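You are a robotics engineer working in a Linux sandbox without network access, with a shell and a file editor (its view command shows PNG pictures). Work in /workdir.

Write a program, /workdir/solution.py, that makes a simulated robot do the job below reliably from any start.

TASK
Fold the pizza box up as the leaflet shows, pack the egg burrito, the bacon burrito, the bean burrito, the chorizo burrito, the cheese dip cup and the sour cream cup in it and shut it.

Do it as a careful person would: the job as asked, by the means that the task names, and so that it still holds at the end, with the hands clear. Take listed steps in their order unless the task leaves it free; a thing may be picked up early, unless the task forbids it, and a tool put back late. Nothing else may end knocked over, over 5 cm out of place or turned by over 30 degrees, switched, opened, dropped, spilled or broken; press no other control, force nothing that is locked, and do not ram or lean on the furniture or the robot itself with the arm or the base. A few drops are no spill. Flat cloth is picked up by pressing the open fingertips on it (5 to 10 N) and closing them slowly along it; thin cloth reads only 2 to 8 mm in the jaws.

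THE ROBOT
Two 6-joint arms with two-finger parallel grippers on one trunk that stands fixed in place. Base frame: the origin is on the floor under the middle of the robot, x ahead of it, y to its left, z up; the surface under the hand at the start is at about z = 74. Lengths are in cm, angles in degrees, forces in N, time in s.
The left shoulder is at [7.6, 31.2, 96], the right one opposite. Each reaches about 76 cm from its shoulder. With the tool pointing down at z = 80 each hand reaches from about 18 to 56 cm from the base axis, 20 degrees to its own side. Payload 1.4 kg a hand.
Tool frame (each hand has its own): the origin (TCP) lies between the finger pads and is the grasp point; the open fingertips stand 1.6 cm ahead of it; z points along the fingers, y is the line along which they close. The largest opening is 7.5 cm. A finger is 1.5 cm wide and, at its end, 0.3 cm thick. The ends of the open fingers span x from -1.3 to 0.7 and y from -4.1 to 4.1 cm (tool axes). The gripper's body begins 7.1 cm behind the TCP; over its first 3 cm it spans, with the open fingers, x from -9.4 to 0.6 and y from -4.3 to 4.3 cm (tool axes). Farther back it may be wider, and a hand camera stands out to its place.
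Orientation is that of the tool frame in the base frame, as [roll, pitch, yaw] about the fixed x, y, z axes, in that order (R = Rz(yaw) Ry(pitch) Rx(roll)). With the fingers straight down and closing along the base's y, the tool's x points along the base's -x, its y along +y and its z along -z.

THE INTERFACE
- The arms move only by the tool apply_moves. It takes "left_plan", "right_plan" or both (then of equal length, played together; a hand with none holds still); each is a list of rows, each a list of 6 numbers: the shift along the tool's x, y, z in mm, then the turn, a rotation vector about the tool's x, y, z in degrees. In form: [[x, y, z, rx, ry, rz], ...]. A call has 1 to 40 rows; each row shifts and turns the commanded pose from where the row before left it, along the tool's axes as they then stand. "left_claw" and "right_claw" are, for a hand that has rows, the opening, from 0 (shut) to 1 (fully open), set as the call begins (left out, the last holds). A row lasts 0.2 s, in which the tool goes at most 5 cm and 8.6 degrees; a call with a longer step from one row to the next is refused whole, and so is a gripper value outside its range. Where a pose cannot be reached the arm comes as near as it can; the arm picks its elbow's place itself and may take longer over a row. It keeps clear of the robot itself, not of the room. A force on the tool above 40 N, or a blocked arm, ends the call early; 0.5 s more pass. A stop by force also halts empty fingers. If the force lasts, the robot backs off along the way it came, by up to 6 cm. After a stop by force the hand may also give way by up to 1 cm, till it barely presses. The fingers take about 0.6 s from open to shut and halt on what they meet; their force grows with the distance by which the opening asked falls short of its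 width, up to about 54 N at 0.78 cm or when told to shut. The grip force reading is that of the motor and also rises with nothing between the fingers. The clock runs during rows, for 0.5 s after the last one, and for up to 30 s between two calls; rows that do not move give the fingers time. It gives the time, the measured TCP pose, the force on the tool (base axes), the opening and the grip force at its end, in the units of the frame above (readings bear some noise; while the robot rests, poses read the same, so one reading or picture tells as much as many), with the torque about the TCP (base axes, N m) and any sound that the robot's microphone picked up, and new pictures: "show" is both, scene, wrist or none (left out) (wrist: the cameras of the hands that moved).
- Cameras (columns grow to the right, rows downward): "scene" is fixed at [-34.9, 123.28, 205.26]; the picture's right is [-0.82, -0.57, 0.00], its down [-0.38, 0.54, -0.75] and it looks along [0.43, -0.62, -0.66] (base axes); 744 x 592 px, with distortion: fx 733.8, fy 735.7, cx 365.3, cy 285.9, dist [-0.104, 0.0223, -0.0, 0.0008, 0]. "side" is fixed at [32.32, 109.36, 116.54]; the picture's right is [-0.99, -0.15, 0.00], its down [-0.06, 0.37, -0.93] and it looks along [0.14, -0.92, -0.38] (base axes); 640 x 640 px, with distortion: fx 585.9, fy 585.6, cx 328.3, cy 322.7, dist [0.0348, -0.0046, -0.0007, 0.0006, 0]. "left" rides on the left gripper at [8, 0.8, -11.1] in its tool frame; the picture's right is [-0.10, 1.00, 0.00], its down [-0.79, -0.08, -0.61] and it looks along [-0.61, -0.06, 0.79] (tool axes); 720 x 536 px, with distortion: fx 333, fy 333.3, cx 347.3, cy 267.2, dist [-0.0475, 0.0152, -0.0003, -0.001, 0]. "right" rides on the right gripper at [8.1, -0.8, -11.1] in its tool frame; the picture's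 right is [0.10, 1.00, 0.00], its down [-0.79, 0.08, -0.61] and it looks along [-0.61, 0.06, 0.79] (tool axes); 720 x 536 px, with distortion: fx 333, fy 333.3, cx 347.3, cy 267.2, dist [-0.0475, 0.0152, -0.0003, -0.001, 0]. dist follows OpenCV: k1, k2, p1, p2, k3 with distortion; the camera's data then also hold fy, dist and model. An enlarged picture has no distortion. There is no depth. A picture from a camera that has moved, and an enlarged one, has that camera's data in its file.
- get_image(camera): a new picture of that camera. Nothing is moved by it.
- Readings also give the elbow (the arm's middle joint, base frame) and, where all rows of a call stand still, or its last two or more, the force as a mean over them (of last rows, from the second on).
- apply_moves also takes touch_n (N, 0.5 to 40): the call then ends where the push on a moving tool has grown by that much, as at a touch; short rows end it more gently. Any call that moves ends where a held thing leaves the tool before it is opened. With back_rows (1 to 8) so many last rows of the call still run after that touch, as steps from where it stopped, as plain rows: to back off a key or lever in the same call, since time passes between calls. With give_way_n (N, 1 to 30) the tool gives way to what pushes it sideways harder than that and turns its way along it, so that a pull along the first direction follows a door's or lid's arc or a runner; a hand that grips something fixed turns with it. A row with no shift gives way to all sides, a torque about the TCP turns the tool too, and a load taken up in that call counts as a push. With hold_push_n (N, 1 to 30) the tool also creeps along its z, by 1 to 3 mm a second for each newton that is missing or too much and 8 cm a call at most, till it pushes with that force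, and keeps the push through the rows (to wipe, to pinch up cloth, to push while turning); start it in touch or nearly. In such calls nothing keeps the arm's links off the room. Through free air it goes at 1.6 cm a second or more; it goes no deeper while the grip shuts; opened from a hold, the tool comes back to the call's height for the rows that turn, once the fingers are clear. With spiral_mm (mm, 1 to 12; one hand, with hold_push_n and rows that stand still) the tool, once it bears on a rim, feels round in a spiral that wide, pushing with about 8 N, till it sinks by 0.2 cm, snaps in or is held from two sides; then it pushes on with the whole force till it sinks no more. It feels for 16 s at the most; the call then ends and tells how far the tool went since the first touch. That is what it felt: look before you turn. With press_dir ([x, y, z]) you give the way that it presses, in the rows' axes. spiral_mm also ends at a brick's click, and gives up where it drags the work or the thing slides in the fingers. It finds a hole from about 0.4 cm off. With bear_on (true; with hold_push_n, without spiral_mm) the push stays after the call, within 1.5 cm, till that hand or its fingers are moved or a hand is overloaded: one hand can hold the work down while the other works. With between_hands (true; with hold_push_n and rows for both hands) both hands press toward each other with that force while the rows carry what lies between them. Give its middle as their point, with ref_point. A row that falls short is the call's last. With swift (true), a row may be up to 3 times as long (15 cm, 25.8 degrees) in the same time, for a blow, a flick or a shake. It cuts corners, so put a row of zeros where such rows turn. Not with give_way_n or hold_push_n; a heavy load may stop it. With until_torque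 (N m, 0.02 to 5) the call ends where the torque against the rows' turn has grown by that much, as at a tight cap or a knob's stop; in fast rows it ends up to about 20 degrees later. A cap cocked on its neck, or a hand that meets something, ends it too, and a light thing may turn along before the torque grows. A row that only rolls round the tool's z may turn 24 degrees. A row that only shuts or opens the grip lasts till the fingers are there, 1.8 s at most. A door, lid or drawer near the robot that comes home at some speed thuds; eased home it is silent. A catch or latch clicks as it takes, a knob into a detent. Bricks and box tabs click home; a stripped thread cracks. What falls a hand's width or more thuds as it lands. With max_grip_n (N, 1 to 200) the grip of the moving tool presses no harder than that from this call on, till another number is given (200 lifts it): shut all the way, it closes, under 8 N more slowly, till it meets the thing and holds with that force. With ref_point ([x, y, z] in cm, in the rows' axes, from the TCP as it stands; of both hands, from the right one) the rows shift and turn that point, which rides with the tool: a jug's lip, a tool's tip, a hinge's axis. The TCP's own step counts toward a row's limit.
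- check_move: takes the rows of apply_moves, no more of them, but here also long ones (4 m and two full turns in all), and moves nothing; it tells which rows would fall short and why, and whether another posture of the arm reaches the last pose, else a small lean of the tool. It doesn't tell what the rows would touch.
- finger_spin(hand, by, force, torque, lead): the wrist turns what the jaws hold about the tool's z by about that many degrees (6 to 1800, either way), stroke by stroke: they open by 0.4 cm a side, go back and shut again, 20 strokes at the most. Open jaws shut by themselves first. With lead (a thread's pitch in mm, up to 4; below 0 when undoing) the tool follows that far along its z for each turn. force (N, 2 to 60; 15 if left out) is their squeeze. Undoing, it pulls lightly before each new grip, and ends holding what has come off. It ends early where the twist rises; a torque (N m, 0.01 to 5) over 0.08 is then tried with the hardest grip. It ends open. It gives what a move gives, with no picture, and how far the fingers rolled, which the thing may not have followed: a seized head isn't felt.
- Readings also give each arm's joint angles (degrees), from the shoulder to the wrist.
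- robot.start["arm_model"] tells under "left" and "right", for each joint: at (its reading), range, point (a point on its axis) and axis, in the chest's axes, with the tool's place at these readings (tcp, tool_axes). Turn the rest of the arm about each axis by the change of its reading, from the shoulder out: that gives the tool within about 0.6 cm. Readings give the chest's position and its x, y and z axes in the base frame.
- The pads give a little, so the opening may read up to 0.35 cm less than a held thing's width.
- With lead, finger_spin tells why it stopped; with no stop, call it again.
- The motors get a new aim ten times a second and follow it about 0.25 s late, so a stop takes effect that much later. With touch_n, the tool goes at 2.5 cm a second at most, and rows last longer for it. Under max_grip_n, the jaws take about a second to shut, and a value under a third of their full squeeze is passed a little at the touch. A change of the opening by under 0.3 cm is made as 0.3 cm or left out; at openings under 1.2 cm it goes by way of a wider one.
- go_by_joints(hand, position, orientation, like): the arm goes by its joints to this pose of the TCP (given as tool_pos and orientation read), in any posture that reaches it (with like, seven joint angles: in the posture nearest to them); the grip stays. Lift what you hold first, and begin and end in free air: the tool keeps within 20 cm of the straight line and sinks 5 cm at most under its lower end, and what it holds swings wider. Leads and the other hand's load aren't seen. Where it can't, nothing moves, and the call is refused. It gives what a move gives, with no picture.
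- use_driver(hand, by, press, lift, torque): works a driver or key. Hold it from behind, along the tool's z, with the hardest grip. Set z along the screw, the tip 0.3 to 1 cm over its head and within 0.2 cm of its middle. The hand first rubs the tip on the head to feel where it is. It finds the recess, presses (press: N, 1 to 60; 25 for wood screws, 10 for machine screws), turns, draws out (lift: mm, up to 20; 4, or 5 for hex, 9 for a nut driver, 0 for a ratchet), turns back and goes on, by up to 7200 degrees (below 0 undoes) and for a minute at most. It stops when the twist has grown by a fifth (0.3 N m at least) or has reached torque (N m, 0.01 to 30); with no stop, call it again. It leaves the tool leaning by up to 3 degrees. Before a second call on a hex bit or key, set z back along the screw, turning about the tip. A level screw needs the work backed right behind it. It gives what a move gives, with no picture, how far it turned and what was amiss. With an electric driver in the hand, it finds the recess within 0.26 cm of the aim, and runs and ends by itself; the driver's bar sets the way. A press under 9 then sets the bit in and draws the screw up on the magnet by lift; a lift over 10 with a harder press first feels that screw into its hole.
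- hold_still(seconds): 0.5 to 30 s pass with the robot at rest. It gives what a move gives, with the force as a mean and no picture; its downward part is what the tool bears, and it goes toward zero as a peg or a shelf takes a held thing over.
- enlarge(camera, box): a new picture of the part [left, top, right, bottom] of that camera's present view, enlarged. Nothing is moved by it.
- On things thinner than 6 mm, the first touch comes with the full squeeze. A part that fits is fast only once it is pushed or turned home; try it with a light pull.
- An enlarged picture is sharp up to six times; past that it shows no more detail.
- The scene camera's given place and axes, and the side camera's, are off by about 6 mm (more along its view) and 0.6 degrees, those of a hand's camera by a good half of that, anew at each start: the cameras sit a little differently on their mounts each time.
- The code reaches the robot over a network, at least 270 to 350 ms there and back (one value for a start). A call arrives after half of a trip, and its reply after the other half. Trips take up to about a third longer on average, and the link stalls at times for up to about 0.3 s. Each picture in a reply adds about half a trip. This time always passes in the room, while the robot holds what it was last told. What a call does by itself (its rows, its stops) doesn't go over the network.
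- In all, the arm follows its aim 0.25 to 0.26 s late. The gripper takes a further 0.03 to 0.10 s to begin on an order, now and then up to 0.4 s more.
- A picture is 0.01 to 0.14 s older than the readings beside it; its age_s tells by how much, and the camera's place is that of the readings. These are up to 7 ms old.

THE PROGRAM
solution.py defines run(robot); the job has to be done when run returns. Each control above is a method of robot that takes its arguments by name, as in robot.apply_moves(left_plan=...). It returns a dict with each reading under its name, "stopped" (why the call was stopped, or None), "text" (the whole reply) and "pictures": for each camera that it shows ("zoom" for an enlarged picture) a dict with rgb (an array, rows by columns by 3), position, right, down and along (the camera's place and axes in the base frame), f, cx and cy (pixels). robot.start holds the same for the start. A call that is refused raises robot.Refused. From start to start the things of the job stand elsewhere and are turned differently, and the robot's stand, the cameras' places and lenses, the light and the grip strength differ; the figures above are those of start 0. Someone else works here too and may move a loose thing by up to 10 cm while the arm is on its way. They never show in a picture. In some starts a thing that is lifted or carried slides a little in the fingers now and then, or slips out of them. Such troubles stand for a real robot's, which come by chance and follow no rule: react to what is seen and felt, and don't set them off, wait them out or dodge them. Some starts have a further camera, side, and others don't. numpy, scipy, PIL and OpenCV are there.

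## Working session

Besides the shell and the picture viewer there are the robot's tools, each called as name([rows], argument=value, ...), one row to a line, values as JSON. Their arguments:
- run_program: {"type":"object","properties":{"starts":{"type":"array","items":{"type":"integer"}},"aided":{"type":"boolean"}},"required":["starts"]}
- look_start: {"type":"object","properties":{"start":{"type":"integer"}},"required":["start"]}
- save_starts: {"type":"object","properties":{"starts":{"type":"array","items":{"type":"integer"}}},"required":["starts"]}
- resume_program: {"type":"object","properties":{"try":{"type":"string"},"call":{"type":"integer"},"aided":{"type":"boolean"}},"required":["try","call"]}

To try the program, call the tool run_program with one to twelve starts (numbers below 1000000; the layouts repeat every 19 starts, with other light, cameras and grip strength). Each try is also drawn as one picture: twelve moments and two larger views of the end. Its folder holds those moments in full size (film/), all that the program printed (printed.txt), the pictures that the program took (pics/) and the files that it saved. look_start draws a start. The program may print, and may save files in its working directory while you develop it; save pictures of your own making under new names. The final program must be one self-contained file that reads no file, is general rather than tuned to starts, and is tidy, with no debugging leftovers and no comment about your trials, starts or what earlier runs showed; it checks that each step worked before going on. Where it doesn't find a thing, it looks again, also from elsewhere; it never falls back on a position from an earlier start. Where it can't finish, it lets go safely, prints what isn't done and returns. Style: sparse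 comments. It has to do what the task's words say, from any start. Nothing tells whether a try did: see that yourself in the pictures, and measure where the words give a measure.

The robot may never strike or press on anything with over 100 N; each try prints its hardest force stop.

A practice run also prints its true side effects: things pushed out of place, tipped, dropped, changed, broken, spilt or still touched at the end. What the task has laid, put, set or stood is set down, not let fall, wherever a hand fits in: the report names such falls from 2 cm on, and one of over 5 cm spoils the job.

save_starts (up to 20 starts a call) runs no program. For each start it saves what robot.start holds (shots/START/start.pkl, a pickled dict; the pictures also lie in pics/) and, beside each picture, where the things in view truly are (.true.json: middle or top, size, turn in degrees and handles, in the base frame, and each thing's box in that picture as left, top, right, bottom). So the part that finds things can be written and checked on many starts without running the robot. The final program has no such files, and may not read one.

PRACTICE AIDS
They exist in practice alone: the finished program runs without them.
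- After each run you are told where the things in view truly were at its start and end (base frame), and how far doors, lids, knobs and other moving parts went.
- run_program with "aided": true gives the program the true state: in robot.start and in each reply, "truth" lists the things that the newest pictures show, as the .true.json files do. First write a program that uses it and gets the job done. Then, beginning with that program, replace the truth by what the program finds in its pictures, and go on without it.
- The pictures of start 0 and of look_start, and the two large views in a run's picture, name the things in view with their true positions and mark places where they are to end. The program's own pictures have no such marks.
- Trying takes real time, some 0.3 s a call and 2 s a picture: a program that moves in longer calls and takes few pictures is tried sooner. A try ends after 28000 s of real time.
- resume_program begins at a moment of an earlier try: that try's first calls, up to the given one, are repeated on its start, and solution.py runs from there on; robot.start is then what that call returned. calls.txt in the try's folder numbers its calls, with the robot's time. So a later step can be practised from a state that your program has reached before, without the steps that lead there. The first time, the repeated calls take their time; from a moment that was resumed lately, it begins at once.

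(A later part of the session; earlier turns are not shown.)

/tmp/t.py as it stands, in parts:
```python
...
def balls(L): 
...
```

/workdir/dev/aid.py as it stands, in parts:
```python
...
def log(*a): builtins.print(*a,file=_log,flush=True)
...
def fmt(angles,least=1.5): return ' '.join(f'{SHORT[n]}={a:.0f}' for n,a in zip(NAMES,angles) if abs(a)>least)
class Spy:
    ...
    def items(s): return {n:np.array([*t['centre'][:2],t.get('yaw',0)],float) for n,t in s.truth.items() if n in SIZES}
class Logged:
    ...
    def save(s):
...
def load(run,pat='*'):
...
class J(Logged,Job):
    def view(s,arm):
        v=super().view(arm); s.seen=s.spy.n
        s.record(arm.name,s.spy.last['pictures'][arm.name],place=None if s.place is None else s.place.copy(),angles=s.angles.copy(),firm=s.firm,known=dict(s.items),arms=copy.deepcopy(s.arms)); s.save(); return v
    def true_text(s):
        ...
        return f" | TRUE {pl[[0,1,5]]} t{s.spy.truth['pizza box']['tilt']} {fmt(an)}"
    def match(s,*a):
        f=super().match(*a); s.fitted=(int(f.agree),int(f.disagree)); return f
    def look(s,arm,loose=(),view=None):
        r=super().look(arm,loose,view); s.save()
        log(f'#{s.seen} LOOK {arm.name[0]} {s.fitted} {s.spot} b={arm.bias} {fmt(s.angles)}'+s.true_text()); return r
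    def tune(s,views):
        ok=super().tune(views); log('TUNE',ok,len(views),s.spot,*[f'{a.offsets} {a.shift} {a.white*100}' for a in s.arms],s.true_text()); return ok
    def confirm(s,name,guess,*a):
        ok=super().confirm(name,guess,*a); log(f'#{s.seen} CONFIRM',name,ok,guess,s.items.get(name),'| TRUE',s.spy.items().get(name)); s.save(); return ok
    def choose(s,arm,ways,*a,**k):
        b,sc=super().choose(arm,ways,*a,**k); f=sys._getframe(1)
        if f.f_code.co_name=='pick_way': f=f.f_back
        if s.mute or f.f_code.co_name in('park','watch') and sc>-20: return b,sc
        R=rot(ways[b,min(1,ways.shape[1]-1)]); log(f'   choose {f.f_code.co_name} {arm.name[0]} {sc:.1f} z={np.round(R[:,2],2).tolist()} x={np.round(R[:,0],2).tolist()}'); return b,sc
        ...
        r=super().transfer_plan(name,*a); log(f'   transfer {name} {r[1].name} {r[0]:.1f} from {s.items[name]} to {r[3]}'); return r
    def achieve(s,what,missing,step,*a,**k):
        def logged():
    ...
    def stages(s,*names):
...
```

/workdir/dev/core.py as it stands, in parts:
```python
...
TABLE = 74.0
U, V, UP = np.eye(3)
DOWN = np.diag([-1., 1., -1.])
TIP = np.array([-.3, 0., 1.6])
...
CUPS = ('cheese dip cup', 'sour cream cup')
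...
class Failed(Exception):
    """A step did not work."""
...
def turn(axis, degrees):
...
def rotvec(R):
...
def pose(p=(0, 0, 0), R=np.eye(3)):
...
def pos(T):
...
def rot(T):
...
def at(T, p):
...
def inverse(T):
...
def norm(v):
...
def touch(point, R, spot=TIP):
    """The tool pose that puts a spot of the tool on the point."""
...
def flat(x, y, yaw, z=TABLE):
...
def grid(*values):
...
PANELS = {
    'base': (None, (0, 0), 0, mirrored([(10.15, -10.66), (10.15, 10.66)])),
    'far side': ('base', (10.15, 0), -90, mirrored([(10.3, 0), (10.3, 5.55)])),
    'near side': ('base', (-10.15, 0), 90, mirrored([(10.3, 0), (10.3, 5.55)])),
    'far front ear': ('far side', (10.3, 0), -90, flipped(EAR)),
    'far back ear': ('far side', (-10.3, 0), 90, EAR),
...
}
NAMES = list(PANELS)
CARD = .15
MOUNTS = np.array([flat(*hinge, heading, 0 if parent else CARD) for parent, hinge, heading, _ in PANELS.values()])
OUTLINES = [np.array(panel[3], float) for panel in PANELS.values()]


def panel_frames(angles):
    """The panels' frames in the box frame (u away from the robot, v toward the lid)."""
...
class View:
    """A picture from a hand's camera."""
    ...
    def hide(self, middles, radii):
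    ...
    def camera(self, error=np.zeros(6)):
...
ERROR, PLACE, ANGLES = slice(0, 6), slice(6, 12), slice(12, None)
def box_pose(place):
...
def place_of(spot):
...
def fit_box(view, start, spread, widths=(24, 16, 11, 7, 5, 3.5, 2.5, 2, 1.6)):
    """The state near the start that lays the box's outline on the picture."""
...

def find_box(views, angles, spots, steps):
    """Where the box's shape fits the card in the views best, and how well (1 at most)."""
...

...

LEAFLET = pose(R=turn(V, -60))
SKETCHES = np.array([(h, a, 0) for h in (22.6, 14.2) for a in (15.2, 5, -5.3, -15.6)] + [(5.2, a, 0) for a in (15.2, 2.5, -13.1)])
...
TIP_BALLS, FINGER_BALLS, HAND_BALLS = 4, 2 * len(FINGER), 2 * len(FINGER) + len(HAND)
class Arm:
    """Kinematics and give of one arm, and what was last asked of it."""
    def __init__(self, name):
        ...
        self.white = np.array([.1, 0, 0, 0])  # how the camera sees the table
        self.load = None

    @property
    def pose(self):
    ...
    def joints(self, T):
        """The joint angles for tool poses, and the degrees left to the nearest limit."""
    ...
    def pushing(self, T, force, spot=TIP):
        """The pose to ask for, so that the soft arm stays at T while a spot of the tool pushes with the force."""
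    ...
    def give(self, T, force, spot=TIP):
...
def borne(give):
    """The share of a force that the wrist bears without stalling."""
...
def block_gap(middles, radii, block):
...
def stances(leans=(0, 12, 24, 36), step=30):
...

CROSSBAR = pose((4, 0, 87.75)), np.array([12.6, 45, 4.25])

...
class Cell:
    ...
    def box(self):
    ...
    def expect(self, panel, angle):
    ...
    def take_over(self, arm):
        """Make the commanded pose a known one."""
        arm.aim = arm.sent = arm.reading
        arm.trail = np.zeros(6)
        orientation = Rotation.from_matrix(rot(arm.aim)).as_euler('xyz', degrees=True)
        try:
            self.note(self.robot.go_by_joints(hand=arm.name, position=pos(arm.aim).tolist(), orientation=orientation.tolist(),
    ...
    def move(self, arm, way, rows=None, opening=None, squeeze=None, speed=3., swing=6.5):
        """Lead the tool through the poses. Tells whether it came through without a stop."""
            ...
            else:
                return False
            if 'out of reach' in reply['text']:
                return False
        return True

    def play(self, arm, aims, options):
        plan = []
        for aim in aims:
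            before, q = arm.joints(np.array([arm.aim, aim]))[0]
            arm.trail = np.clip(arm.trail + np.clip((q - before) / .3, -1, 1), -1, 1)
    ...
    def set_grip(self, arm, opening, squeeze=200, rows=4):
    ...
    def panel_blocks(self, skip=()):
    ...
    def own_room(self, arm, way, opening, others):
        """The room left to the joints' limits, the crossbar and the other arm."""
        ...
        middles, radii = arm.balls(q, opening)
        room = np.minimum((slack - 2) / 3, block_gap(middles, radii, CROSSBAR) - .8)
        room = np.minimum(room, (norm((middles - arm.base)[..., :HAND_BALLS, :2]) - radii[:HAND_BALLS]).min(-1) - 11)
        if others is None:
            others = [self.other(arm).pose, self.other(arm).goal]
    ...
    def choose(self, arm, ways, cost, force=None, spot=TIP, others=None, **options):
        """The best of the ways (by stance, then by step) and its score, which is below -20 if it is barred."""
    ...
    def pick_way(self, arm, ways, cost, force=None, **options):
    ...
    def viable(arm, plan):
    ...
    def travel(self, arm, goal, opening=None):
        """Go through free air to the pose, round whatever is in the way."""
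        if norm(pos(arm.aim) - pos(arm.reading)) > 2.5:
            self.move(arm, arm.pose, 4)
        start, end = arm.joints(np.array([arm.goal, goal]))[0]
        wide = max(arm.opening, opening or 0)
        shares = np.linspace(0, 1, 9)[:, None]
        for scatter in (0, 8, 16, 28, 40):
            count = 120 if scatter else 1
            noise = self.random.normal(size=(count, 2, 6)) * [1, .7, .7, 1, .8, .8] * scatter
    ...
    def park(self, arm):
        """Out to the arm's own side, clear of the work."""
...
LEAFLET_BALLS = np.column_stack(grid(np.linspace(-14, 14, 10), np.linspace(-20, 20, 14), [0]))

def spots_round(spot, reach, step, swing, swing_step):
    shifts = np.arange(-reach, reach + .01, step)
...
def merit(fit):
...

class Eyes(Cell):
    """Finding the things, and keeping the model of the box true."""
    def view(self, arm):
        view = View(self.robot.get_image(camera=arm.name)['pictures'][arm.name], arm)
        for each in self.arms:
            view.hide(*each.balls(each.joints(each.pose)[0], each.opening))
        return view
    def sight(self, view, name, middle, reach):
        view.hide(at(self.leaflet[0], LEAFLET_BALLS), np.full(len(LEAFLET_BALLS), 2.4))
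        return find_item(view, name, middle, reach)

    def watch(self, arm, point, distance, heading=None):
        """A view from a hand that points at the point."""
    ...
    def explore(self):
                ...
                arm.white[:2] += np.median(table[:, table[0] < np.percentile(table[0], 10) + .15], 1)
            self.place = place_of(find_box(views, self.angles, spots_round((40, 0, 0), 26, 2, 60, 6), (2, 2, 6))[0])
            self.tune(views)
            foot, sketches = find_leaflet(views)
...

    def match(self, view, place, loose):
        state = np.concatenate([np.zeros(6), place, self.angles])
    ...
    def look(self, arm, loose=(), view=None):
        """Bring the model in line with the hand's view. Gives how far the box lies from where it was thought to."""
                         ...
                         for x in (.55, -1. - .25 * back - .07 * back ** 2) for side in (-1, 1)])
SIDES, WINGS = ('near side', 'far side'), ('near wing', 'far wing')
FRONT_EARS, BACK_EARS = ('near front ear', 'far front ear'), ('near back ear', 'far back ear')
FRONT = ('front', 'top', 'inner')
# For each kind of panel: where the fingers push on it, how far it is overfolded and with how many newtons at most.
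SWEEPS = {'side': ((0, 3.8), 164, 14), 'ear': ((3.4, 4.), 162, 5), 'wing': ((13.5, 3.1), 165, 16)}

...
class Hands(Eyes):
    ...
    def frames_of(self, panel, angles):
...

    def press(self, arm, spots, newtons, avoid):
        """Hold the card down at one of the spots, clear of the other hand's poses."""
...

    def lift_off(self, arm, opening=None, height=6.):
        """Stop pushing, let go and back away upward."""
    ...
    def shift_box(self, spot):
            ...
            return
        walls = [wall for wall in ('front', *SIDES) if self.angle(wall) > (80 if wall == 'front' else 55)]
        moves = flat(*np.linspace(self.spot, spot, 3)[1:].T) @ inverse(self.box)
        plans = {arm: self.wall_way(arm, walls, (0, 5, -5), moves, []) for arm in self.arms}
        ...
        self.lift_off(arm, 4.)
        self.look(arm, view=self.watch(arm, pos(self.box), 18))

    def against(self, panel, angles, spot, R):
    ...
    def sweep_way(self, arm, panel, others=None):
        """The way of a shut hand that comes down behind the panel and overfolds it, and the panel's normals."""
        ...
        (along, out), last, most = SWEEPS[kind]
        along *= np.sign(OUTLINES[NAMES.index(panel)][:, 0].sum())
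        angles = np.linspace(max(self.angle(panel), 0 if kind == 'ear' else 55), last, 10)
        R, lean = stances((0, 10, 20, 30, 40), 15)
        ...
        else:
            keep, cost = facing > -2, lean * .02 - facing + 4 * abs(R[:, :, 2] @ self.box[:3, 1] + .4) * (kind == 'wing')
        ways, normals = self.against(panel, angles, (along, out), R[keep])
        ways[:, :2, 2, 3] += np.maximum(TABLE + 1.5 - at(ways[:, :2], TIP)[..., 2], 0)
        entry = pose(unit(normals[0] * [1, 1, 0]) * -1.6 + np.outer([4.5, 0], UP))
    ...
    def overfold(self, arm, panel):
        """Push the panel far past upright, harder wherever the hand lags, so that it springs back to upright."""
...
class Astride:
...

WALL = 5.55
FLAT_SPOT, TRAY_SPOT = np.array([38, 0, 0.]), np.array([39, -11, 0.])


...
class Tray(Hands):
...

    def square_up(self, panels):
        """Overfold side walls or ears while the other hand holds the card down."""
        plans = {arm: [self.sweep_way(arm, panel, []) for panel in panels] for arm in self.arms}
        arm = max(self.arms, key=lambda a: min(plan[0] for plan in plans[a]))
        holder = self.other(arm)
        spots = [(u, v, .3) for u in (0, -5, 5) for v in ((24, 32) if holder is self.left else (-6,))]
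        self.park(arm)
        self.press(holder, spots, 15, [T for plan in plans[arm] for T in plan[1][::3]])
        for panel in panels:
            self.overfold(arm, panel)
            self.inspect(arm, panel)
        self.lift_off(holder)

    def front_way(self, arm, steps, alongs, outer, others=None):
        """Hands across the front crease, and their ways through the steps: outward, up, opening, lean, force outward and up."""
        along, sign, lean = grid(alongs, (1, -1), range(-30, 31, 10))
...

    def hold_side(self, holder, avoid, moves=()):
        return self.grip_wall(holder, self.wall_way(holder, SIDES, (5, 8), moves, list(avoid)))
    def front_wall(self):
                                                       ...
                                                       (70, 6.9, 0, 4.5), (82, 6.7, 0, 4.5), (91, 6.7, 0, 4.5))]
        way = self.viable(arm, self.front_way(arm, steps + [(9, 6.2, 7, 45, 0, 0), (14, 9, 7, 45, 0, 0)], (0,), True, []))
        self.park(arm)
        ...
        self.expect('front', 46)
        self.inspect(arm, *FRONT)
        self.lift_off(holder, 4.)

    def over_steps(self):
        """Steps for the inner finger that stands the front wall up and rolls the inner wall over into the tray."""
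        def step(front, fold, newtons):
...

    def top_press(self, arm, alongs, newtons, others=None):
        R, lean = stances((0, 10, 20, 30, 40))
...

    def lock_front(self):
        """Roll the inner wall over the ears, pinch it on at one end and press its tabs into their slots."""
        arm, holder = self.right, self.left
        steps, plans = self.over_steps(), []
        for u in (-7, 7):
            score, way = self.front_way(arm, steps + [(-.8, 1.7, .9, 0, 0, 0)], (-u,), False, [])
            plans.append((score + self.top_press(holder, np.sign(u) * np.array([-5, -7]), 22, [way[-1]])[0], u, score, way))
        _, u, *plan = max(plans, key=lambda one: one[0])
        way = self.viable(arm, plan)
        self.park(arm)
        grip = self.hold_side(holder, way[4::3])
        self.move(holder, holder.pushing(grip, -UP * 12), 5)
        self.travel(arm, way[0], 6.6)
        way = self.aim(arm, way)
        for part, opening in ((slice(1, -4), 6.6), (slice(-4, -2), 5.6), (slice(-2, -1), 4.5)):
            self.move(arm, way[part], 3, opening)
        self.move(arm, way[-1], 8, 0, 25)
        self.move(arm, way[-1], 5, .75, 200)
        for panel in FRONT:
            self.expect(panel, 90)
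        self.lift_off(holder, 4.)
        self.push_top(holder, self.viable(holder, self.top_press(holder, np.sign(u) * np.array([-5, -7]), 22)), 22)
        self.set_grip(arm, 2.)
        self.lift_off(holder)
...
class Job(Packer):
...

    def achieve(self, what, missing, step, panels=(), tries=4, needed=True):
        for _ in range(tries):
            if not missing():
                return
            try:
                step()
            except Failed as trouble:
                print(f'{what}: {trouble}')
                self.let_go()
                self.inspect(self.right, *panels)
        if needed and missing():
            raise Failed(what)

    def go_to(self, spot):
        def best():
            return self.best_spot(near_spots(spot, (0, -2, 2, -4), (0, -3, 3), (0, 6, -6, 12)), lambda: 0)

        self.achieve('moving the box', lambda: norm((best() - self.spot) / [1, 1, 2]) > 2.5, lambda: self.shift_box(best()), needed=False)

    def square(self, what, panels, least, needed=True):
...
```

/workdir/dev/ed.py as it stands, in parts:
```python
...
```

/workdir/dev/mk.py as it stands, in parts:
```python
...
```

```bash
cd /workdir; cp -r dev/src dev/src_c11; dev/py - <<'EOF'
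from ed import *
sub('3',"CROSSBAR = pose((4, 0, 87.75)), np.array([12.6, 45, 4.25])","CROSSBAR = pose((4, 0, 83.75)), np.array([12.6, 45, 2.75])")
sub('3',"        self.load = None\n","        self.load, self.mount, self.astray = None, None, False\n")
sub('4',"""        arm.aim = arm.sent = arm.reading
        arm.trail = np.zeros(6)
        orientation""","""        arm.aim = arm.sent = arm.reading
        arm.trail, arm.astray = np.zeros(6), False
        orientation""")
sub('4',"""            else:
                return False
            if 'out of reach' in reply['text']:
                return False
        return True
""","""            else:
                return False
        return True
""")
sub('4',"""        plan = []
        for aim in aims:
""","""        plan, passed = [], []
        for aim in aims:
            passed.append((arm.aim, arm.sent))
""")
sub('4',"""            arm.trail = np.zeros(6)
        return reply
""","""            arm.trail, arm.astray = np.zeros(6), False
        elif short := re.search(r'out of reach.*?row (\\d+)', reply['text']):
            (arm.aim, arm.sent), arm.astray = passed[int(short.group(1)) - 1], True
            raise Failed(f'the {arm.name} hand could not reach its aim')
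        return reply
""")
sub('4',"""        room = np.minimum((slack - 2) / 3, block_gap(middles, radii, CROSSBAR) - .8)
        room = np.minimum(room, (norm((middles - arm.base)[..., :HAND_BALLS, :2]) - radii[:HAND_BALLS]).min(-1) - 11)
""","""        room = np.minimum((slack - 2) / 3, block_gap(middles, radii, CROSSBAR))
        room = np.minimum(room, block_gap(*arm.balls(q - arm.offsets, opening), CROSSBAR) - .8)
        room = np.minimum(room, (norm((middles - arm.base)[..., :HAND_BALLS, :2]) - radii[:HAND_BALLS]).min(-1) - 11)
        room = np.minimum(room, room * 4)
""")
sub('4',"""            self.move(arm, arm.pose, 4)
        start, end""","""            self.move(arm, arm.pose, 4)
        if arm.astray:
            self.take_over(arm)
        if opening is not None and opening < arm.opening - 1 and self.room(arm, goal, arm.opening, free=0) < 1:
            self.set_grip(arm, opening)
        start, end""")
# ---- vision
between('2',"def find_box(","LEAFLET = pose(",'''CELL = .3
PATCH = np.column_stack(grid(range(-160, 160), range(-160, 160), [0])).reshape(320, 320, 3) * CELL
CORNERS = np.array([np.pad(np.pad(outline, ((0, 8 - len(outline)), (0, 0)), 'edge'), ((0, 0), (0, 1))) for outline in OUTLINES])


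def cover_box(views, start, spread, random):
    """The box's place and angles, near the start, at which it hides most card and least table from the views."""
    middle, free = np.array([*start[:2], TABLE]) + V * 6, np.flatnonzero(spread)
    eyes = [pos(view.camera()) for view in views]
    cards = [(view.card(PATCH + middle) * np.minimum(35 / norm(PATCH + middle - eye), 1) ** 2 * CELL ** 2).astype(np.float32)
             for view, eye in zip(views, eyes)]

    def costs(states):
        total = 2 * np.log1p(((states - start)[:, free] / spread[free]) ** 2).sum(1)
        corners = at((box_pose(states[:, :6])[:, None] @ panel_frames(states[:, 6:]))[:, :, None], CORNERS)
        for card, eye in zip(cards, eyes):
            ground = eye + (corners - eye) * (eye[2] - TABLE) / np.maximum(eye[2] - corners[..., 2:], 2)
            for i, outlines in enumerate((((ground - middle)[..., [1, 0]] / CELL + 160) * 16).astype(np.int32, order='C')):
                mask = np.zeros(card.shape, np.uint8)
                for outline in outlines:
                    cv2.fillConvexPoly(mask, outline, 1, shift=4)
                total[i] -= cv2.mean(card, mask)[0] * cv2.countNonZero(mask)
        return total

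    pool = np.tile(start, (40, 1))
    pool[1:] += spread * random.normal(size=pool[1:].shape) * random.uniform(.5, 4, (39, 1))
    pool[:, 6:] = np.clip(pool[:, 6:], 0, 130)
    cost = costs(pool)
    for _ in range(70):
        best, one, other = pool[np.argsort(cost)[random.integers(6, size=40)]], *pool[random.integers(40, size=(2, 40))]
        trials = np.where(random.random(pool.shape) < .7, pool + (best - pool + one - other) * random.uniform(.3, .9, (40, 1)), pool)
        jumps = spread * random.standard_cauchy(pool.shape) * (random.random(pool.shape) < .5 / len(free))
        trials = np.where(random.random(pool.shape) < .02, start, trials + np.clip(jumps, -10 * spread, 10 * spread))
        trials[:, 6:] = np.clip(trials[:, 6:], 0, 130)
        trial_cost = costs(trials)
        pool[trial_cost < cost], cost = trials[trial_cost < cost], np.minimum(cost, trial_cost)
    return pool[cost.argmin()]


''')
sub('5',"""        for each in self.arms:
            view.hide(""","""        arm.mount = view.mount
        for each in self.arms:
            view.hide(""")
sub('5',"""        view.hide(at(self.leaflet[0], LEAFLET_BALLS), np.full(len(LEAFLET_BALLS), 2.4))
""","""        if name in CUPS or np.max(reach) > 20:
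            view.hide(at(self.leaflet[0], LEAFLET_BALLS), np.full(len(LEAFLET_BALLS), 2.4))
""")
sub('5',"""            self.place = place_of(find_box(views, self.angles, spots_round((40, 0, 0), 26, 2, 60, 6), (2, 2, 6))[0])
""","""            start = np.concatenate([place_of((40, 0, 0)), self.angles])
            self.place = cover_box(views, start, np.concatenate([[4, 5, 0, 0, 0, 10], self.angles * 0]), self.random)[:6]
""")
between('5',"def spots_round(","class Eyes",'''def merit(fits):
    return sum(fit.agree - fit.disagree for fit in fits)


''')
between('5',"    def match(",None,'''    def spread(self, loose=()):
        """How far the box's place and angles may be from what is thought."""
        tipped = abs(self.place[3]) > 1
        return np.array([1, 1, .3 * tipped, 2 * tipped, 0, 2] + [15 if name in loose else 3 * (angle > 4 and name not in self.firm)
                                                                 for name, angle in zip(NAMES, self.angles)], float)

    def match(self, views, start, spread):
        state, spread = np.concatenate([np.zeros(6), start]), np.concatenate([[.5, .5, .5, .25, .25, .25], spread])
        return [fit_box(view, state, spread) for view in views]

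    def adopt(self, view, fits):
        """Take the box's place and angles from the fits, and the arm's error from that of the last view."""
        free = 6 + np.flatnonzero(np.diag(fits[0].doubt)[6:])
        weights = [np.linalg.inv(fit.doubt[np.ix_(free, free)]) for fit in fits]
        state = fits[-1].state.copy()
        state[free] = np.linalg.solve(sum(weights), sum(weight @ fit.state[free] for weight, fit in zip(weights, fits)))
        self.place, self.angles = state[PLACE], np.maximum(state[ANGLES], 0)
        view.arm.bias = rot(view.tool) @ state[3:6]

    def aim(self, arm, way):
        """Look from the start of a way, and fit the way to where the box is seen."""
        view, before, start = self.view(arm), self.box, np.concatenate([self.place, self.angles])
        fits = self.match([view], start, self.spread())
        if fits[0].disagree > .35 * fits[0].agree + 10:
            others = self.match([view], cover_box([view], start, self.spread(), self.random), self.spread())
            fits = others if merit(others) > max(merit(fits), 0) + 30 else fits
        if fits[0].agree > 20 and merit(fits) > 0:
            self.adopt(view, fits)
        moved = self.box @ inverse(before) @ way
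        if norm(pos(moved) - pos(way)).max() > 2.5:
            raise Failed('the box has moved')
        return moved

    def overlook(self, arm, points, earlier):
        """A view that takes in most of the points, from another side than the earlier ones."""
        R, lean = stances((0, 12, 24, 36, 48))
        far = np.array([26, 32, 38, 46.])[:, None, None]
        ways = touch(points.mean(0), R, (8 - .3 * far) * U + (far - 11) * UP).reshape(-1, 4, 4)
        cameras = ways @ arm.mount
        local = at(inverse(cameras)[:, None], points)
        across, down = np.moveaxis(local[..., :2] / np.maximum(local[..., 2:], 1), -1, 0)
        seen = ((abs(across) < 1) & (down > -.76)) * np.where(down < -.15, 1, .4 * (down < .3))
        cost = 14 * (1 - seen.mean(1)) + np.tile(lean * .02 + norm(rotvec(rot(arm.pose).T @ R)) * .004, len(far))
        for view in earlier:
            cost += np.maximum(3 - norm(pos(cameras) - pos(view.camera())) / 8, 0)
        self.travel(arm, ways[self.pick_way(arm, ways[:, None], cost - cost.min(), opening=7.5, free=0)], 7.5)
        return self.view(arm)

    def inspect(self, arm, *panels):
        """Gauge the box, and above all these panels, from two sides or more."""
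        views = []
        for count in (2, 3, 4):
            corners = at((self.box @ panel_frames(self.angles))[:, None], CORNERS[:, :4])
            wanted = [NAMES.index(panel) for panel in ('base', *(panels or SIDES))]
            while len(views) < count:
                views.append(self.overlook(arm, corners[wanted].reshape(-1, 3), views))
            spread = self.spread(panels if count == 2 else [name for name, angle in zip(NAMES, self.angles) if angle > 4 or name in panels])
            start = cover_box(views, np.concatenate([self.place, self.angles]), spread * (count - 1), self.random)
            fits = self.match(views, start, np.minimum(spread, 8))
            self.adopt(views[-1], fits)
            if merit(fits) > max(60, .5 * sum(fit.agree for fit in fits)):
                return
''')
sub('6','''SIDES, WINGS = ('near side', 'far side'), ('near wing', 'far wing')
FRONT_EARS, BACK_EARS = ('near front ear', 'far front ear'), ('near back ear', 'far back ear')
FRONT = ('front', 'top', 'inner')
''','')
sub('1','''NAMES = list(PANELS)
''','''NAMES = list(PANELS)
SIDES, WINGS = ('near side', 'far side'), ('near wing', 'far wing')
FRONT_EARS, BACK_EARS = ('near front ear', 'far front ear'), ('near back ear', 'far back ear')
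FRONT = ('front', 'top', 'inner')
''')
sub('6',"        self.look(arm, view=self.watch(arm, pos(self.box), 18))\n","        self.inspect(arm)\n")
EOF
cat > /tmp/t1.py <<'EOF'
from data import *
import time
rng=np.random.default_rng(0)
import os
runs=sorted(set(os.path.basename(os.path.dirname(f)) for f in glob.glob('/workdir/runs/07*/look_0010.pkl')+glob.glob('/workdir/runs/07*/look_0011.pkl')))
print(runs)
EOF
dev/py /tmp/t1.py; cat dev/py; ls runs | tail -30 | tr '\n' ' '
```

```text
['070_start0', '070_start1', '070_start10', '070_start3', '071_start1', '071_start10', '071_start2', '071_start4', '071_start5', '071_start9']
#!/bin/bash
PYTHONPATH=$PYTHONPATH:/workdir/dev python3 "$@"
055_start10 056_start10 057_start10 058_start10 059_start10 060_start10 060_start2 060_start4 061_start10 062_start10 063_start10 064_start10 065_start10 066_start10 067_start10 068_start10 069_start10 070_start0 070_start1 070_start10 070_start3 071_start1 071_start10 071_start2 071_start4 071_start5 071_start9 072_start5 073_start10 073_start5 
```

```bash
cd /workdir; cat > /tmp/t1.py <<'EOF'
from data import *
import time
rng=np.random.default_rng(0)
for run in ['070_start0', '070_start1', '070_start3', '071_start10', '071_start2', '071_start4', '071_start5', '071_start9']:
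    V_=[]
    for f in sorted(glob.glob(f'/workdir/runs/{run}/look_*.pkl'))[:10]:
        d=pickle.load(open(f,'rb'))
        if d.get('place') is not None: break
        d['picture']['rgb']=cv2.imdecode(d['picture']['rgb'],1)
        arm=[a for a in d['arms'] if a.name==d['camera']][0]; arm.white=[a for a in last_state(run)[2]['arms'] if a.name==arm.name][0].white
        v=View(d['picture'],arm)
        for e in d['arms']: v.hide(*e.balls(e.joints(e.pose)[0],e.opening))
        V_.append(v); tr=d['truth'][0]
    t=time.time(); an=np.zeros(15)
    r=cover_box(V_,np.concatenate([place_of((40,0,0)),an]),np.concatenate([[4,5,0,0,0,10],an]),rng)
    print(run,len(V_),r[[0,1,5]],tr[[0,1,5]],round(time.time()-t,1))
EOF
dev/py /tmp/t1.py
```

```text
070_start0 10 [45.64 11.53  0.38] [45.6 11.3  0. ] 4.5
070_start1 10 [32.7  -1.24 27.93] [33.6 -1.6 28. ] 4.4
070_start3 10 [37.38 -8.55 -1.78] [37.5 -8.5 -2. ] 4.8
071_start10 8 [38.56 -0.03 27.53] [39.1 -0.7 25. ] 3.9
071_start2 8 [37.89 10.64 13.74] [39.3 10.1 10. ] 3.7
071_start4 8 [40.02  2.9  -7.08] [40.1  2.4 -9. ] 3.4
071_start5 8 [36.08 -4.77  2.24] [36.9 -4.1  5. ] 3.6
071_start9 8 [38.51  8.48  8.34] [40.2  9.   7. ] 3.5
```

```bash
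cd /workdir; dev/py - <<'EOF'
from ed import *
between('6',"    def press(","    def lift_off(",'''    def press_way(self, arm, alongs, newtons, avoid):
        """The way of a shut hand that holds the card down, clear of the other hand's poses; earlier places are preferred."""
        R, lean = stances()
        v, u = grid(alongs, (0, -4, 4))
        spots = at(self.box, np.column_stack([u, v, u * 0 + .3]))
        ways = touch(spots[:, None, None] + np.outer([7, 0], UP), R[:, None]).reshape(-1, 2, 4, 4)
        cost = lean * .02 + abs(v - alongs[0])[:, None] * .25
        best, score = self.choose(arm, ways, cost.ravel(), np.outer([0, -newtons], UP), others=avoid, free=2)
        return score, ways[best]

    def press(self, arm, plan, newtons):
        way = self.viable(arm, plan)
        self.travel(arm, way[0], 0)
        self.move(arm, [pose(UP * 1.2) @ way[1], pose(UP * -.5) @ way[1], arm.pushing(way[1], -UP * newtons)], (1, 4, 7))

''')
sub('6',"SWEEPS = {'side': ((0, 3.8), 164, 14)","SWEEPS = {'side': ((3., 3.8), 164, 14)")
sub('6',"""        along *= np.sign(OUTLINES[NAMES.index(panel)][:, 0].sum())
""","""        along *= (1 if panel == SIDES[1] else -1) if kind == 'side' else np.sign(OUTLINES[NAMES.index(panel)][:, 0].sum())
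""")
sub('6',"""        else:
            keep, cost = facing > -2, lean * .02 - facing + 4 * abs(R[:, :, 2] @ self.box[:3, 1] + .4) * (kind == 'wing')
""","""        else:
            keep, cost = facing > -2, lean * .02 - facing + 3 * abs(R[:, :, 2] @ self.box[:3, 1] + .4 * arm.side)
""")
between('7',"    def square_up(","    def front_way(",'''    def square_up(self, panels):
        """Overfold side walls or ears while the other hand holds the card down."""
        arm, holder = (self.left, self.right) if panels[0] in BACK_EARS else (self.right, self.left)
        alongs, newtons = ((7, 9, 13.4, 19), 25) if panels[0] in SIDES else ((-6, -3), 16) if arm is self.left else ((19, 25, 13.4), 18)
        sweeps = [T for panel in panels for T in self.sweep_way(arm, panel, [])[1][1::2]]
        plan = self.press_way(holder, alongs, newtons, sweeps)
        self.park(arm)
        self.press(holder, plan, newtons)
        for panel in panels:
            self.overfold(arm, panel)
        self.lift_off(holder)
        self.park(holder)
        self.inspect(arm, *panels)

''')
EOF
cat > dev/lab.py <<'EOF'
"""offline planning helper"""
import sys,time; sys.path.insert(0,'/workdir/dev')
from core import *
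np.set_printoptions(suppress=True,precision=1,linewidth=200)
def leaf(x,y,a): return (flat(x,y,a)@pose(R=turn(V,-60))@pose((15.5,0,0)),np.array([15.5,21.3,.3]))
class Off(Job):
    def __init__(s,place,up=(),foot=(60,0,0),**angles):
        s.left,s.right=s.arms=Arm('left'),Arm('right'); s.items={}; s.leaflet=leaf(*foot); s.angles=np.zeros(len(NAMES)); s.random=np.random.default_rng(0); s.firm=(); s.packed=[]
        s.place=place_of(place)
        for a in s.arms: a.aim=a.reading=pose((27,46*a.side,100),DOWN)
        for n in up: s.expect(n,90)
        for n,a in angles.items(): s.expect(n.replace('_',' '),a)
    def why(s,arm,way,opening=0,skip=()):
        q,slack=arm.joints(way); m,r=arm.balls(q,opening)
        print('q',q[[0,len(q)//2,-1]].round().tolist()); print('slack',slack); print('bar',block_gap(m,r,CROSSBAR)); print('table',(m[...,4:,2]-r[4:]).min(-1)-74); print('leaf',block_gap(m,r,s.leaflet))
        for n,b in zip([n for n in NAMES if n not in skip],s.panel_blocks(skip)):
            g=block_gap(m[...,FINGER_BALLS:,:],r[FINGER_BALLS:],b)
            if g.min()<1: print(n,g)
TRAY=SIDES+FRONT_EARS+FRONT+BACK_EARS
def zx(T): return f'z={np.round(T[:3,2],2).tolist()} x={np.round(T[:3,0],2).tolist()}'
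EOF
dev/py - <<'EOF'
from lab import *
for place,foot in (((38,0,0),(60,0,0)),((36,0,0),(51,0,0)),((34,0,0),(51,0,0)),((40,0,10),(60,0,0)),((36,-3,-6),(60,0,0))):
    s=Off(place,foot=foot,near_side=74,far_side=74)
    P=[s.sweep_way(s.right,p,[]) for p in SIDES]
    for p,x in zip(SIDES,P): print(place,p,round(x[0],1),zx(x[1][3]),at(inverse(s.box)@x[1][5],TIP))
    sc,w=s.press_way(s.left,(7,9,13.4,19),25,[T for x in P for T in x[1][1::2]]); print('   press',round(sc,1),at(inverse(s.box)@w[1],TIP),zx(w[1]))
    s=Off(place,SIDES+FRONT_EARS+FRONT,foot=foot)
    for u in (-7,-5):
        h=Astride(s.right,s.frames_of('front',[0])[0]@pose(U*-u),1,np.array([15,20,25,30.]))
        for sign in (1,-1):
            h=Astride(s.right,s.frames_of('front',[0])[0]@pose(U*-u),sign,np.array([15,20,25,30.]))
            T=h.pose((0,-.8,1.2),.9,0); spot=np.array([-9.4,0,-7.1])
            if at(inverse(s.box)@T[0],spot)[0]>u: print('   lock',u,sign,at(inverse(s.box)@T,spot)[:,2],s.right.joints(T)[1],s.right.joints(s.right.pushing(T,-UP*30,spot))[1],s.own_room(s.right,T,4,[])[0], borne(s.right.give(T,-UP*30,spot)[1]))
EOF
```

```text
(38, 0, 0) near side 1.9 z=[-0.25, 0.43, -0.87] x=[0.19, -0.85, -0.48] [-10.5  -3.    4.2]
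(38, 0, 0) far side 2.8 z=[0.25, 0.43, -0.87] x=[-0.97, 0.06, -0.25] [10.3 -3.   4.1]
   press 1.4 [4.  7.  0.3] z=[0.1, -0.18, -0.98] x=[-0.99, -0.01, -0.1]
   lock -7 -1 [7.6 6.7 5.7 4.7] [37.3 31.2 24.9 18.5] [36.6 32.9 29.  24.9] [5.8 7.3 7.6 5.5] [1. 1. 1. 1.]
   lock -5 -1 [7.6 6.7 5.7 4.7] [34.2 27.8 21.1 14.2] [33.6 29.5 25.2 20.7] [7.6 8.6 6.4 4.1] [1. 1. 1. 1.]
(36, 0, 0) near side 0.8 z=[-0.3, 0.17, -0.94] x=[-0.03, -0.98, -0.17] [-10.2  -3.    4.1]
(36, 0, 0) far side 0.3 z=[0.0, 0.34, -0.94] x=[-0.0, -0.94, -0.34] [ 9.8 -3.   4. ]
   press -0.1 [ 4.  13.4  0.3] z=[0.18, -0.1, -0.98] x=[-0.98, -0.01, -0.18]
   lock -7 -1 [7.6 6.7 5.7 4.7] [40.1 34.4 28.4 22.4] [39.5 36.  32.4 28.7] [4.1 5.6 7.  6.8] [1. 1. 1. 1.]
   lock -5 -1 [7.6 6.7 5.7 4.7] [37.3 31.2 24.9 18.5] [36.6 32.9 29.  24.9] [5.8 7.3 7.6 5.5] [1. 1. 1. 1.]
(34, 0, 0) near side -1.0 z=[-0.3, 0.17, -0.94] x=[-0.03, -0.98, -0.17] [-10.2  -3.    4.1]
(34, 0, 0) far side 2.1 z=[0.0, 0.34, -0.94] x=[-0.26, -0.91, -0.33] [10. -3.  4.]
   press -0.1 [ 4.  13.4  0.3] z=[0.18, -0.1, -0.98] x=[-0.98, -0.01, -0.18]
   lock -7 -1 [7.6 6.7 5.7 4.7] [42.9 37.4 31.7 26. ] [42.2 39.  35.7 32.3] [2.7 4.  5.3 6.6] [1. 1. 1. 1.]
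   lock -5 -1 [7.6 6.7 5.7 4.7] [40.1 34.4 28.4 22.4] [39.5 36.  32.4 28.7] [4.1 5.6 7.  6.8] [1. 1. 1. 1.]
(40, 0, 10) near side 2.2 z=[-0.25, 0.43, -0.87] x=[0.64, -0.6, -0.48] [-10.4  -3.    4.1]
(40, 0, 10) far side 2.3 z=[0.32, 0.56, -0.77] x=[-0.88, -0.12, -0.45] [10.6 -3.   4.2]
   press 1.5 [4.  7.  0.3] z=[0.18, -0.1, -0.98] x=[-0.98, -0.01, -0.18]
   lock -7 -1 [7.6 6.7 5.7 4.7] [29.9 22.6 15.1  7.1] [29.2 24.4 19.4 14. ] [9.3 6.9 4.4 1.7] [1. 1. 1. 1.]
   lock -5 -1 [7.6 6.7 5.7 4.7] [26.1 18.3 10.   0.8] [25.4 20.1 14.3  7.6] [ 8.   5.4  2.7 -1.7] [1. 1. 1. 1.]
(36, -3, -6) near side 0.6 z=[-0.3, 0.17, -0.94] x=[-0.27, -0.96, -0.09] [-10.4  -3.    4.1]
(36, -3, -6) far side 2.8 z=[0.17, 0.3, -0.94] x=[-0.98, 0.03, -0.17] [10.2 -3.   4.1]
   press -0.2 [-4.  13.4  0.3] z=[-0.18, -0.1, -0.98] x=[-0.98, 0.01, 0.18]
   lock -7 -1 [7.6 6.7 5.7 4.7] [44.2 38.8 33.3 27.7] [43.6 40.4 37.2 34. ] [3.3 4.7 6.  7.4] [1. 1. 1. 1.]
   lock -5 -1 [7.6 6.7 5.7 4.7] [41.5 35.9 30.1 24.2] [40.9 37.5 34.1 30.5] [4.9 6.3 7.7 7.4] [1. 1. 1. 1.]
```

```bash
cd /workdir; dev/py - <<'EOF'
from ed import *
between('7',"    def front_way(","    def hold_side(",'''    def front_way(self, arm, steps, alongs, leans, outer):
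        """A hand across the front crease, and its way through the steps: outward, up, opening, roll, force outward and up."""
        along, sign, lean = grid(alongs, (1, -1), leans)
        crease = self.frames_of('front', [0])[0]
        hands = Astride(arm, crease @ pose(np.outer(along, U)), sign, lean, outer)
        ways = np.stack([hands.pose((0, out, up), width, -roll) for out, up, width, roll, *_ in steps], 1)
        spots = np.stack([hands.finger(step[2]) for step in steps], 1)
        forces = np.array([(0, *step[4:]) for step in steps]) @ rot(crease).T
        best, score = self.choose(arm, ways, abs(lean) * .04, forces, spots, others=[], opening=6., skip=FRONT + FRONT_EARS * (not outer), free=6)
        return score, arm.pushing(ways[best], forces, spots[best])

''')
sub('7',"steps + [(9, 6.2, 7, 45, 0, 0), (14, 9, 7, 45, 0, 0)], (0,), True, [])","steps + [(9, 6.2, 7, 45, 0, 0), (14, 9, 7, 45, 0, 0)], (0,), range(-30, 31, 10), True)")
sub('7',"""        self.inspect(arm, *FRONT)
        self.lift_off(holder, 4.)
""","""        self.lift_off(holder, 4.)
        self.park(holder)
        self.inspect(arm, *FRONT)
""")
between('7',"    def top_press(",None,'''    def lock_front(self):
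        """Roll the inner wall over the ears, pinch it on, and press its tabs into their slots with the heel of the hand."""
        arm, holder = self.right, self.left
        way = self.viable(arm, self.front_way(arm, self.over_steps() + [(-.8, 2.2, .9, 0, 0, 0)], (5.5,), (24,), False))
        self.park(arm)
        self.press(holder, self.press_way(holder, (13.4, 19, 25), 20, list(way[4::3])), 20)
        self.travel(arm, way[0], 6.6)
        way = self.aim(arm, way)
        for part, opening in ((slice(1, 5), 6.6), (slice(5, 8), 6.6), (slice(8, -4), 6.6), (slice(-4, -2), 5.6), (slice(-2, -1), 4.5)):
            self.move(arm, way[part], 3, opening)
        self.move(arm, way[-1], 8, 0, 25)
        self.move(arm, way[-1], 5, .75, 200)
        seat = pose(UP * (TABLE + 5.7 - at(way[-1], HEEL)[2])) @ way[-1]
        for newtons in (8, 16, 24, 30):
            self.move(arm, arm.pushing(seat, -UP * newtons, HEEL), 5)
        self.set_grip(arm, 2.)
        self.lift_off(arm, 4.)
        for panel in FRONT:
            self.expect(panel, 90)
        self.lift_off(holder)
        self.park(holder)
        self.inspect(arm, *FRONT)
''')
sub('7',"WALL = 5.55\n","WALL = 5.55\nHEEL = np.array([-9.4, 0, -7.1])\n")
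sub('6',"(80 if wall == 'front' else 55)]\n","(80 if wall == 'front' else 50)]\n")
between('z',"    def achieve(","    def go_to(",'''    def achieve(self, what, missing, step, panels=(), tries=4, needed=True):
        upset = False
        for attempt in range(tries + 1):
            try:
                if upset:
                    self.let_go()
                    self.inspect(self.right, *panels)
                upset = False
                if not missing():
                    return
                if attempt < tries:
                    step()
            except Failed as trouble:
                print(f'{what}: {trouble}')
                upset = True
        if needed:
            raise Failed(what)

''')
sub('dev/aid.py',"""    def match(s,*a):
        f=super().match(*a); s.fitted=(int(f.agree),int(f.disagree)); return f
    def look(s,arm,loose=(),view=None):
        r=super().look(arm,loose,view); s.save()
        log(f'#{s.seen} LOOK {arm.name[0]} {s.fitted} {s.spot} b={arm.bias} {fmt(s.angles)}'+s.true_text()); return r
""","""    def match(s,*a):
        f=super().match(*a); s.fitted=[(int(x.agree),int(x.disagree)) for x in f]; return f
    def aim(s,arm,way):
        try: return super().aim(arm,way)
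        finally: s.save(); log(f'#{s.seen} AIM {arm.name[0]} {s.fitted} {s.spot} b={arm.bias} {fmt(s.angles)}'+s.true_text())
    def inspect(s,arm,*panels):
        s.both=set(); n=s.spy.n; before=(s.place.copy(),s.angles.copy()); super().inspect(arm,*panels); s.spy.fresh=s.both; s.save()
        pickle.dump((n,s.spy.n,panels,before,s.spy.state(),s.both),open(f'insp_{s.spy.n:04d}.pkl','wb'))
        log(f'#{s.seen} LOOK {arm.name[0]} {s.fitted} {s.spot} b={arm.bias} {fmt(s.angles)}'+s.true_text())
""")
sub('dev/aid.py',"v=super().view(arm); s.seen=s.spy.n","v=super().view(arm); s.seen=s.spy.n; s.both=getattr(s,'both',set())|s.spy.fresh")
sub('dev/aid.py',"in('park','watch')","in('park','watch','overlook')")
EOF
cat > solution.py <<'EOF'
import sys; sys.path.insert(0,'/workdir/dev')
from aid import *
def run(robot):
    s=J(robot); s.peek=('lock_front',); s.stages('explore','fold_tray')
EOF
```

```text
(no output)
```

run_program(starts=[10,3], aided=true)

```text
start 10: the program ran to its end; ended at 795 s after 312 calls; force stops 0; side effects: none; picture: runs/074_start10/film.png
truly, at the start (base frame, cm): pizza box middle [39.1, -0.7, 74.1], turned 25.0 degrees; egg burrito middle [30.6, -44.4, 75.8], turned -110.0 degrees; pizza box inside top [39.0, -0.6, 74.3], turned 25.0 degrees; bacon burrito middle [26.3, -29.7, 75.8], turned 110.0 degrees; bean burrito middle [58.6, -35.5, 75.8], turned 59.0 degrees; chorizo burrito middle [43.3, -40.5, 75.8], turned 118.0 degrees; cheese dip cup middle [61.8, 28.2, 75.7], turned -179.0 degrees; sour cream cup middle [72.3, 32.2, 75.7], turned -144.0 degrees; pizza box right lid wing middle [38.5, 28.5, 74.1], turned to 0.0 degrees (shut 90.0, open 0.0); pizza box lid flap middle [22.6, 34.4,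 74.1], turned to 0.0 degrees (shut 90.0, open 0.0); pizza box lid middle [27.9, 23.1, 74.1], turned to 0.0 degrees (shut 90.0, open 0.0); pizza box right back ear middle [45.2, 16.7, 74.1], turned to 0.0 degrees (shut 90.0, open 0.0); pizza box left lid wing middle [17.0, 18.4, 74.1], turned to 0.0 degrees (shut 90.0, open 0.0); pizza box back wall middle [33.4, 11.4, 74.1], turned to -0.0 degrees (shut 90.0, open 0.0); peg tin middle [38.0, -94.0, 76.2], turned -90.0 degrees; pizza box left front ear middle [33.1, -18.2, 74.1], turned to -0.0 degrees (shut 90.0, open 0.0)
truly, at the end (base frame, cm): pizza box middle [28.5, 4.1, 74.1], turned -21.0 degrees; egg burrito middle [30.6, -44.4, 75.8], turned -110.0 degrees; pizza box inside top [28.5, 4.3, 74.3], turned -21.0 degrees; bacon burrito middle [36.8, -54.6, 75.8], turned 32.0 degrees; bean burrito middle [58.6, -35.5, 75.8], turned 59.0 degrees; chorizo burrito middle [43.3, -40.5, 75.8], turned 118.0 degrees; cheese dip cup middle [61.8, 28.2, 75.7], turned -179.0 degrees; sour cream cup middle [72.3, 32.2, 75.7], turned -144.0 degrees; pizza box left front ear middle [13.9, -4.6, 76.9], turned to -1.1 degrees (shut 90.0, open 0.0); pizza box left side middle [18.6, 7.8, 76.9], turned to 81.5 degrees (shut 90.0, open 0.0); pizza box left lid wing middle [26.7, 33.3, 74.2], turned to 0.3 degrees (shut 90.0, open 0.0); pizza box wall top middle [22.7, -11.4, 74.2], turned to -0.0 degrees (shut 90.0, open 0.0); pizza box front wall middle [23.8, -8.5, 74.2], turned to 0.0 degrees (shut 90.0, open 0.0); pizza box inner wall middle [21.6, -14.2, 74.2], turned to -0.0 degrees (shut 90.0, open 0.0); pizza box lid flap middle [42.1, 40.4, 74.2], turned to 0.0 degrees (shut 90.0, open 0.0); pizza box lid middle [37.7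, 28.8, 74.1], turned to -0.0 degrees (shut 90.0, open 0.0)
truly, parts that move: pizza box right lid wing turns from 90 (shut) to 0 (open) degrees: 0 at the start, 0 to 0.5 on the way, 0.4 at the end; pizza box lid flap turns from 90 (shut) to 0 (open) degrees: 0 at the start, 0 to 0 on the way, 0 at the end; pizza box lid turns from 90 (shut) to 0 (open) degrees: 0 at the start, -0.2 to 0.1 on the way, -0 at the end; pizza box right back ear turns from 90 (shut) to 0 (open) degrees: 0 at the start, 0 to 0.7 on the way, 0.2 at the end; pizza box left lid wing turns from 90 (shut) to 0 (open) degrees: 0 at the start, 0 to 0.3 on the way, 0.3 at the end; pizza box back wall turns from 90 (shut) to 0 (open) degrees: -0 at the start, -0.2 to 0.5 on the way, -0 at the end; pizza box left front ear turns from 90 (shut) to 0 (open) degrees: -0 at the start, -14.8 to -0 on the way, -1.1 at the end; pizza box left back ear turns from 90 (shut) to 0 (open) degrees: 0 at the start, -14.8 to 0.8 on the way, -1 at the end
folding the front ears: the right hand has no room
folding the front ears: the right hand could not reach its aim
folding the front ears: the right hand could not reach its aim
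folding the front ears: the right hand could not reach its aim
folding the front ears: the right hand could not reach its aim
gave up folding the front ears

start 3: the program ran to its end; ended at 541 s after 166 calls; force stops 0; side effects: none; picture: runs/074_start3/film.png
truly, at the start (base frame, cm): pizza box middle [37.5, -8.5, 74.1], turned -2.0 degrees; egg burrito middle [23.7, -48.9, 75.8], turned 69.0 degrees; pizza box inside top [37.5, -8.3, 74.3], turned -2.0 degrees; bacon burrito middle [33.8, -44.9, 75.8], turned -94.0 degrees; bean burrito middle [40.6, -39.4, 75.8], turned -94.0 degrees; chorizo burrito middle [55.8, -41.3, 75.8], turned 90.0 degrees; cheese dip cup middle [50.5, 36.0, 75.7], turned -174.0 degrees; sour cream cup middle [40.5, 38.2, 75.7], turned 90.0 degrees; pizza box lid flap middle [38.7, 30.3, 74.1], turned to 0.0 degrees (shut 90.0, open 0.0); pizza box left lid wing middle [26.4, 18.6, 74.1], turned to 0.0 degrees (shut 90.0, open 0.0); pizza box lid middle [38.3, 17.9, 74.1], turned to 0.0 degrees (shut 90.0, open 0.0); pizza box right lid wing middle [50.2, 17.9, 74.1], turned to 0.0 degrees (shut 90.0, open 0.0); pizza box inner wall middle [36.9, -28.0, 74.2], turned to -0.0 degrees (shut 90.0, open 0.0); pizza box left front ear middle [24.2, -21.3, 74.1], turned to 0.0 degrees (shut 90.0, open 0.0); pizza box wall top middle [37.0, -25.0, 74.2], turned to -0.0 degrees (shut 90.0, open 0.0); pizza box left back ear middle [25.0, 5.2, 74.1], turned to 0.0 degrees (shut 90.0, open 0.0)
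truly, at the end (base frame, cm): pizza box middle [43.9, -7.2, 74.2], turned 0.0 degrees; egg burrito middle [23.7, -48.9, 75.8], turned 69.0 degrees; pizza box inside top [43.9, -7.1, 74.3], turned 0.0 degrees; bacon burrito middle [33.8, -44.9, 75.8], turned -94.0 degrees; bean burrito middle [40.6, -39.4, 75.8], turned -94.0 degrees; chorizo burrito middle [55.8, -41.3, 75.8], turned 90.0 degrees; cheese dip cup middle [36.0, 51.8, 75.7], turned -174.0 degrees; sour cream cup middle [26.1, 55.9, 75.7], turned 90.0 degrees; pizza box inner wall middle [43.8, -26.8, 74.3], turned to 0.0 degrees (shut 90.0, open 0.0); pizza box wall top middle [43.8, -23.8, 74.2], turned to 0.1 degrees (shut 90.0, open 0.0); pizza box left front ear middle [31.0, -20.4, 74.2], turned to 1.2 degrees (shut 90.0, open 0.0); pizza box front wall middle [43.9, -20.7, 74.2], turned to 0.8 degrees (shut 90.0, open 0.0); pizza box lid flap middle [44.1, 31.5, 74.2], turned to 0.2 degrees (shut 90.0, open 0.0); pizza box right front ear middle [54.8, -20.6, 76.8], turned to -0.4 degrees (shut 90.0, open 0.0); pizza box left lid wing middle [32.2, 19.5, 74.2], turned to 0.7 degrees (shut 90.0, open 0.0); pizza box left side middle [31.0, -7.2, 74.2], turned to 0.9 degrees (shut 90.0, open 0.0)
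truly, parts that move: pizza box lid flap turns from 90 (shut) to 0 (open) degrees: 0 at the start, 0 to 0.2 on the way, 0.2 at the end; pizza box left lid wing turns from 90 (shut) to 0 (open) degrees: 0 at the start, 0 to 0.7 on the way, 0.7 at the end; pizza box lid turns from 90 (shut) to 0 (open) degrees: 0 at the start, 0 to 0.3 on the way, 0.3 at the end; pizza box right lid wing turns from 90 (shut) to 0 (open) degrees: 0 at the start, 0 to 0 on the way, 0 at the end; pizza box inner wall turns from 90 (shut) to 0 (open) degrees: -0 at the start, -0 to -0 on the way, 0 at the end; pizza box left front ear turns from 90 (shut) to 0 (open) degrees: 0 at the start, 0 to 1.2 on the way, 1.2 at the end; pizza box wall top turns from 90 (shut) to 0 (open) degrees: -0 at the start, -0 to 0.1 on the way, 0.1 at the end; pizza box left back ear turns from 90 (shut) to 0 (open) degrees: 0 at the start, 0 to 0.1 on the way, 0.1 at the end
raising the side walls: the right hand has no room
raising the side walls: the right hand has no room
raising the side walls: the right hand has no room
raising the side walls: the right hand has no room
raising the side walls: the right hand has no room
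raising the side walls: the right hand has no room
raising the side walls: the right hand has no room
raising the side walls: the right hand has no room
raising the side walls: the right hand has no room
raising the side walls: the right hand has no room
raising the side walls: the right hand has no room
gave up raising the side walls
```

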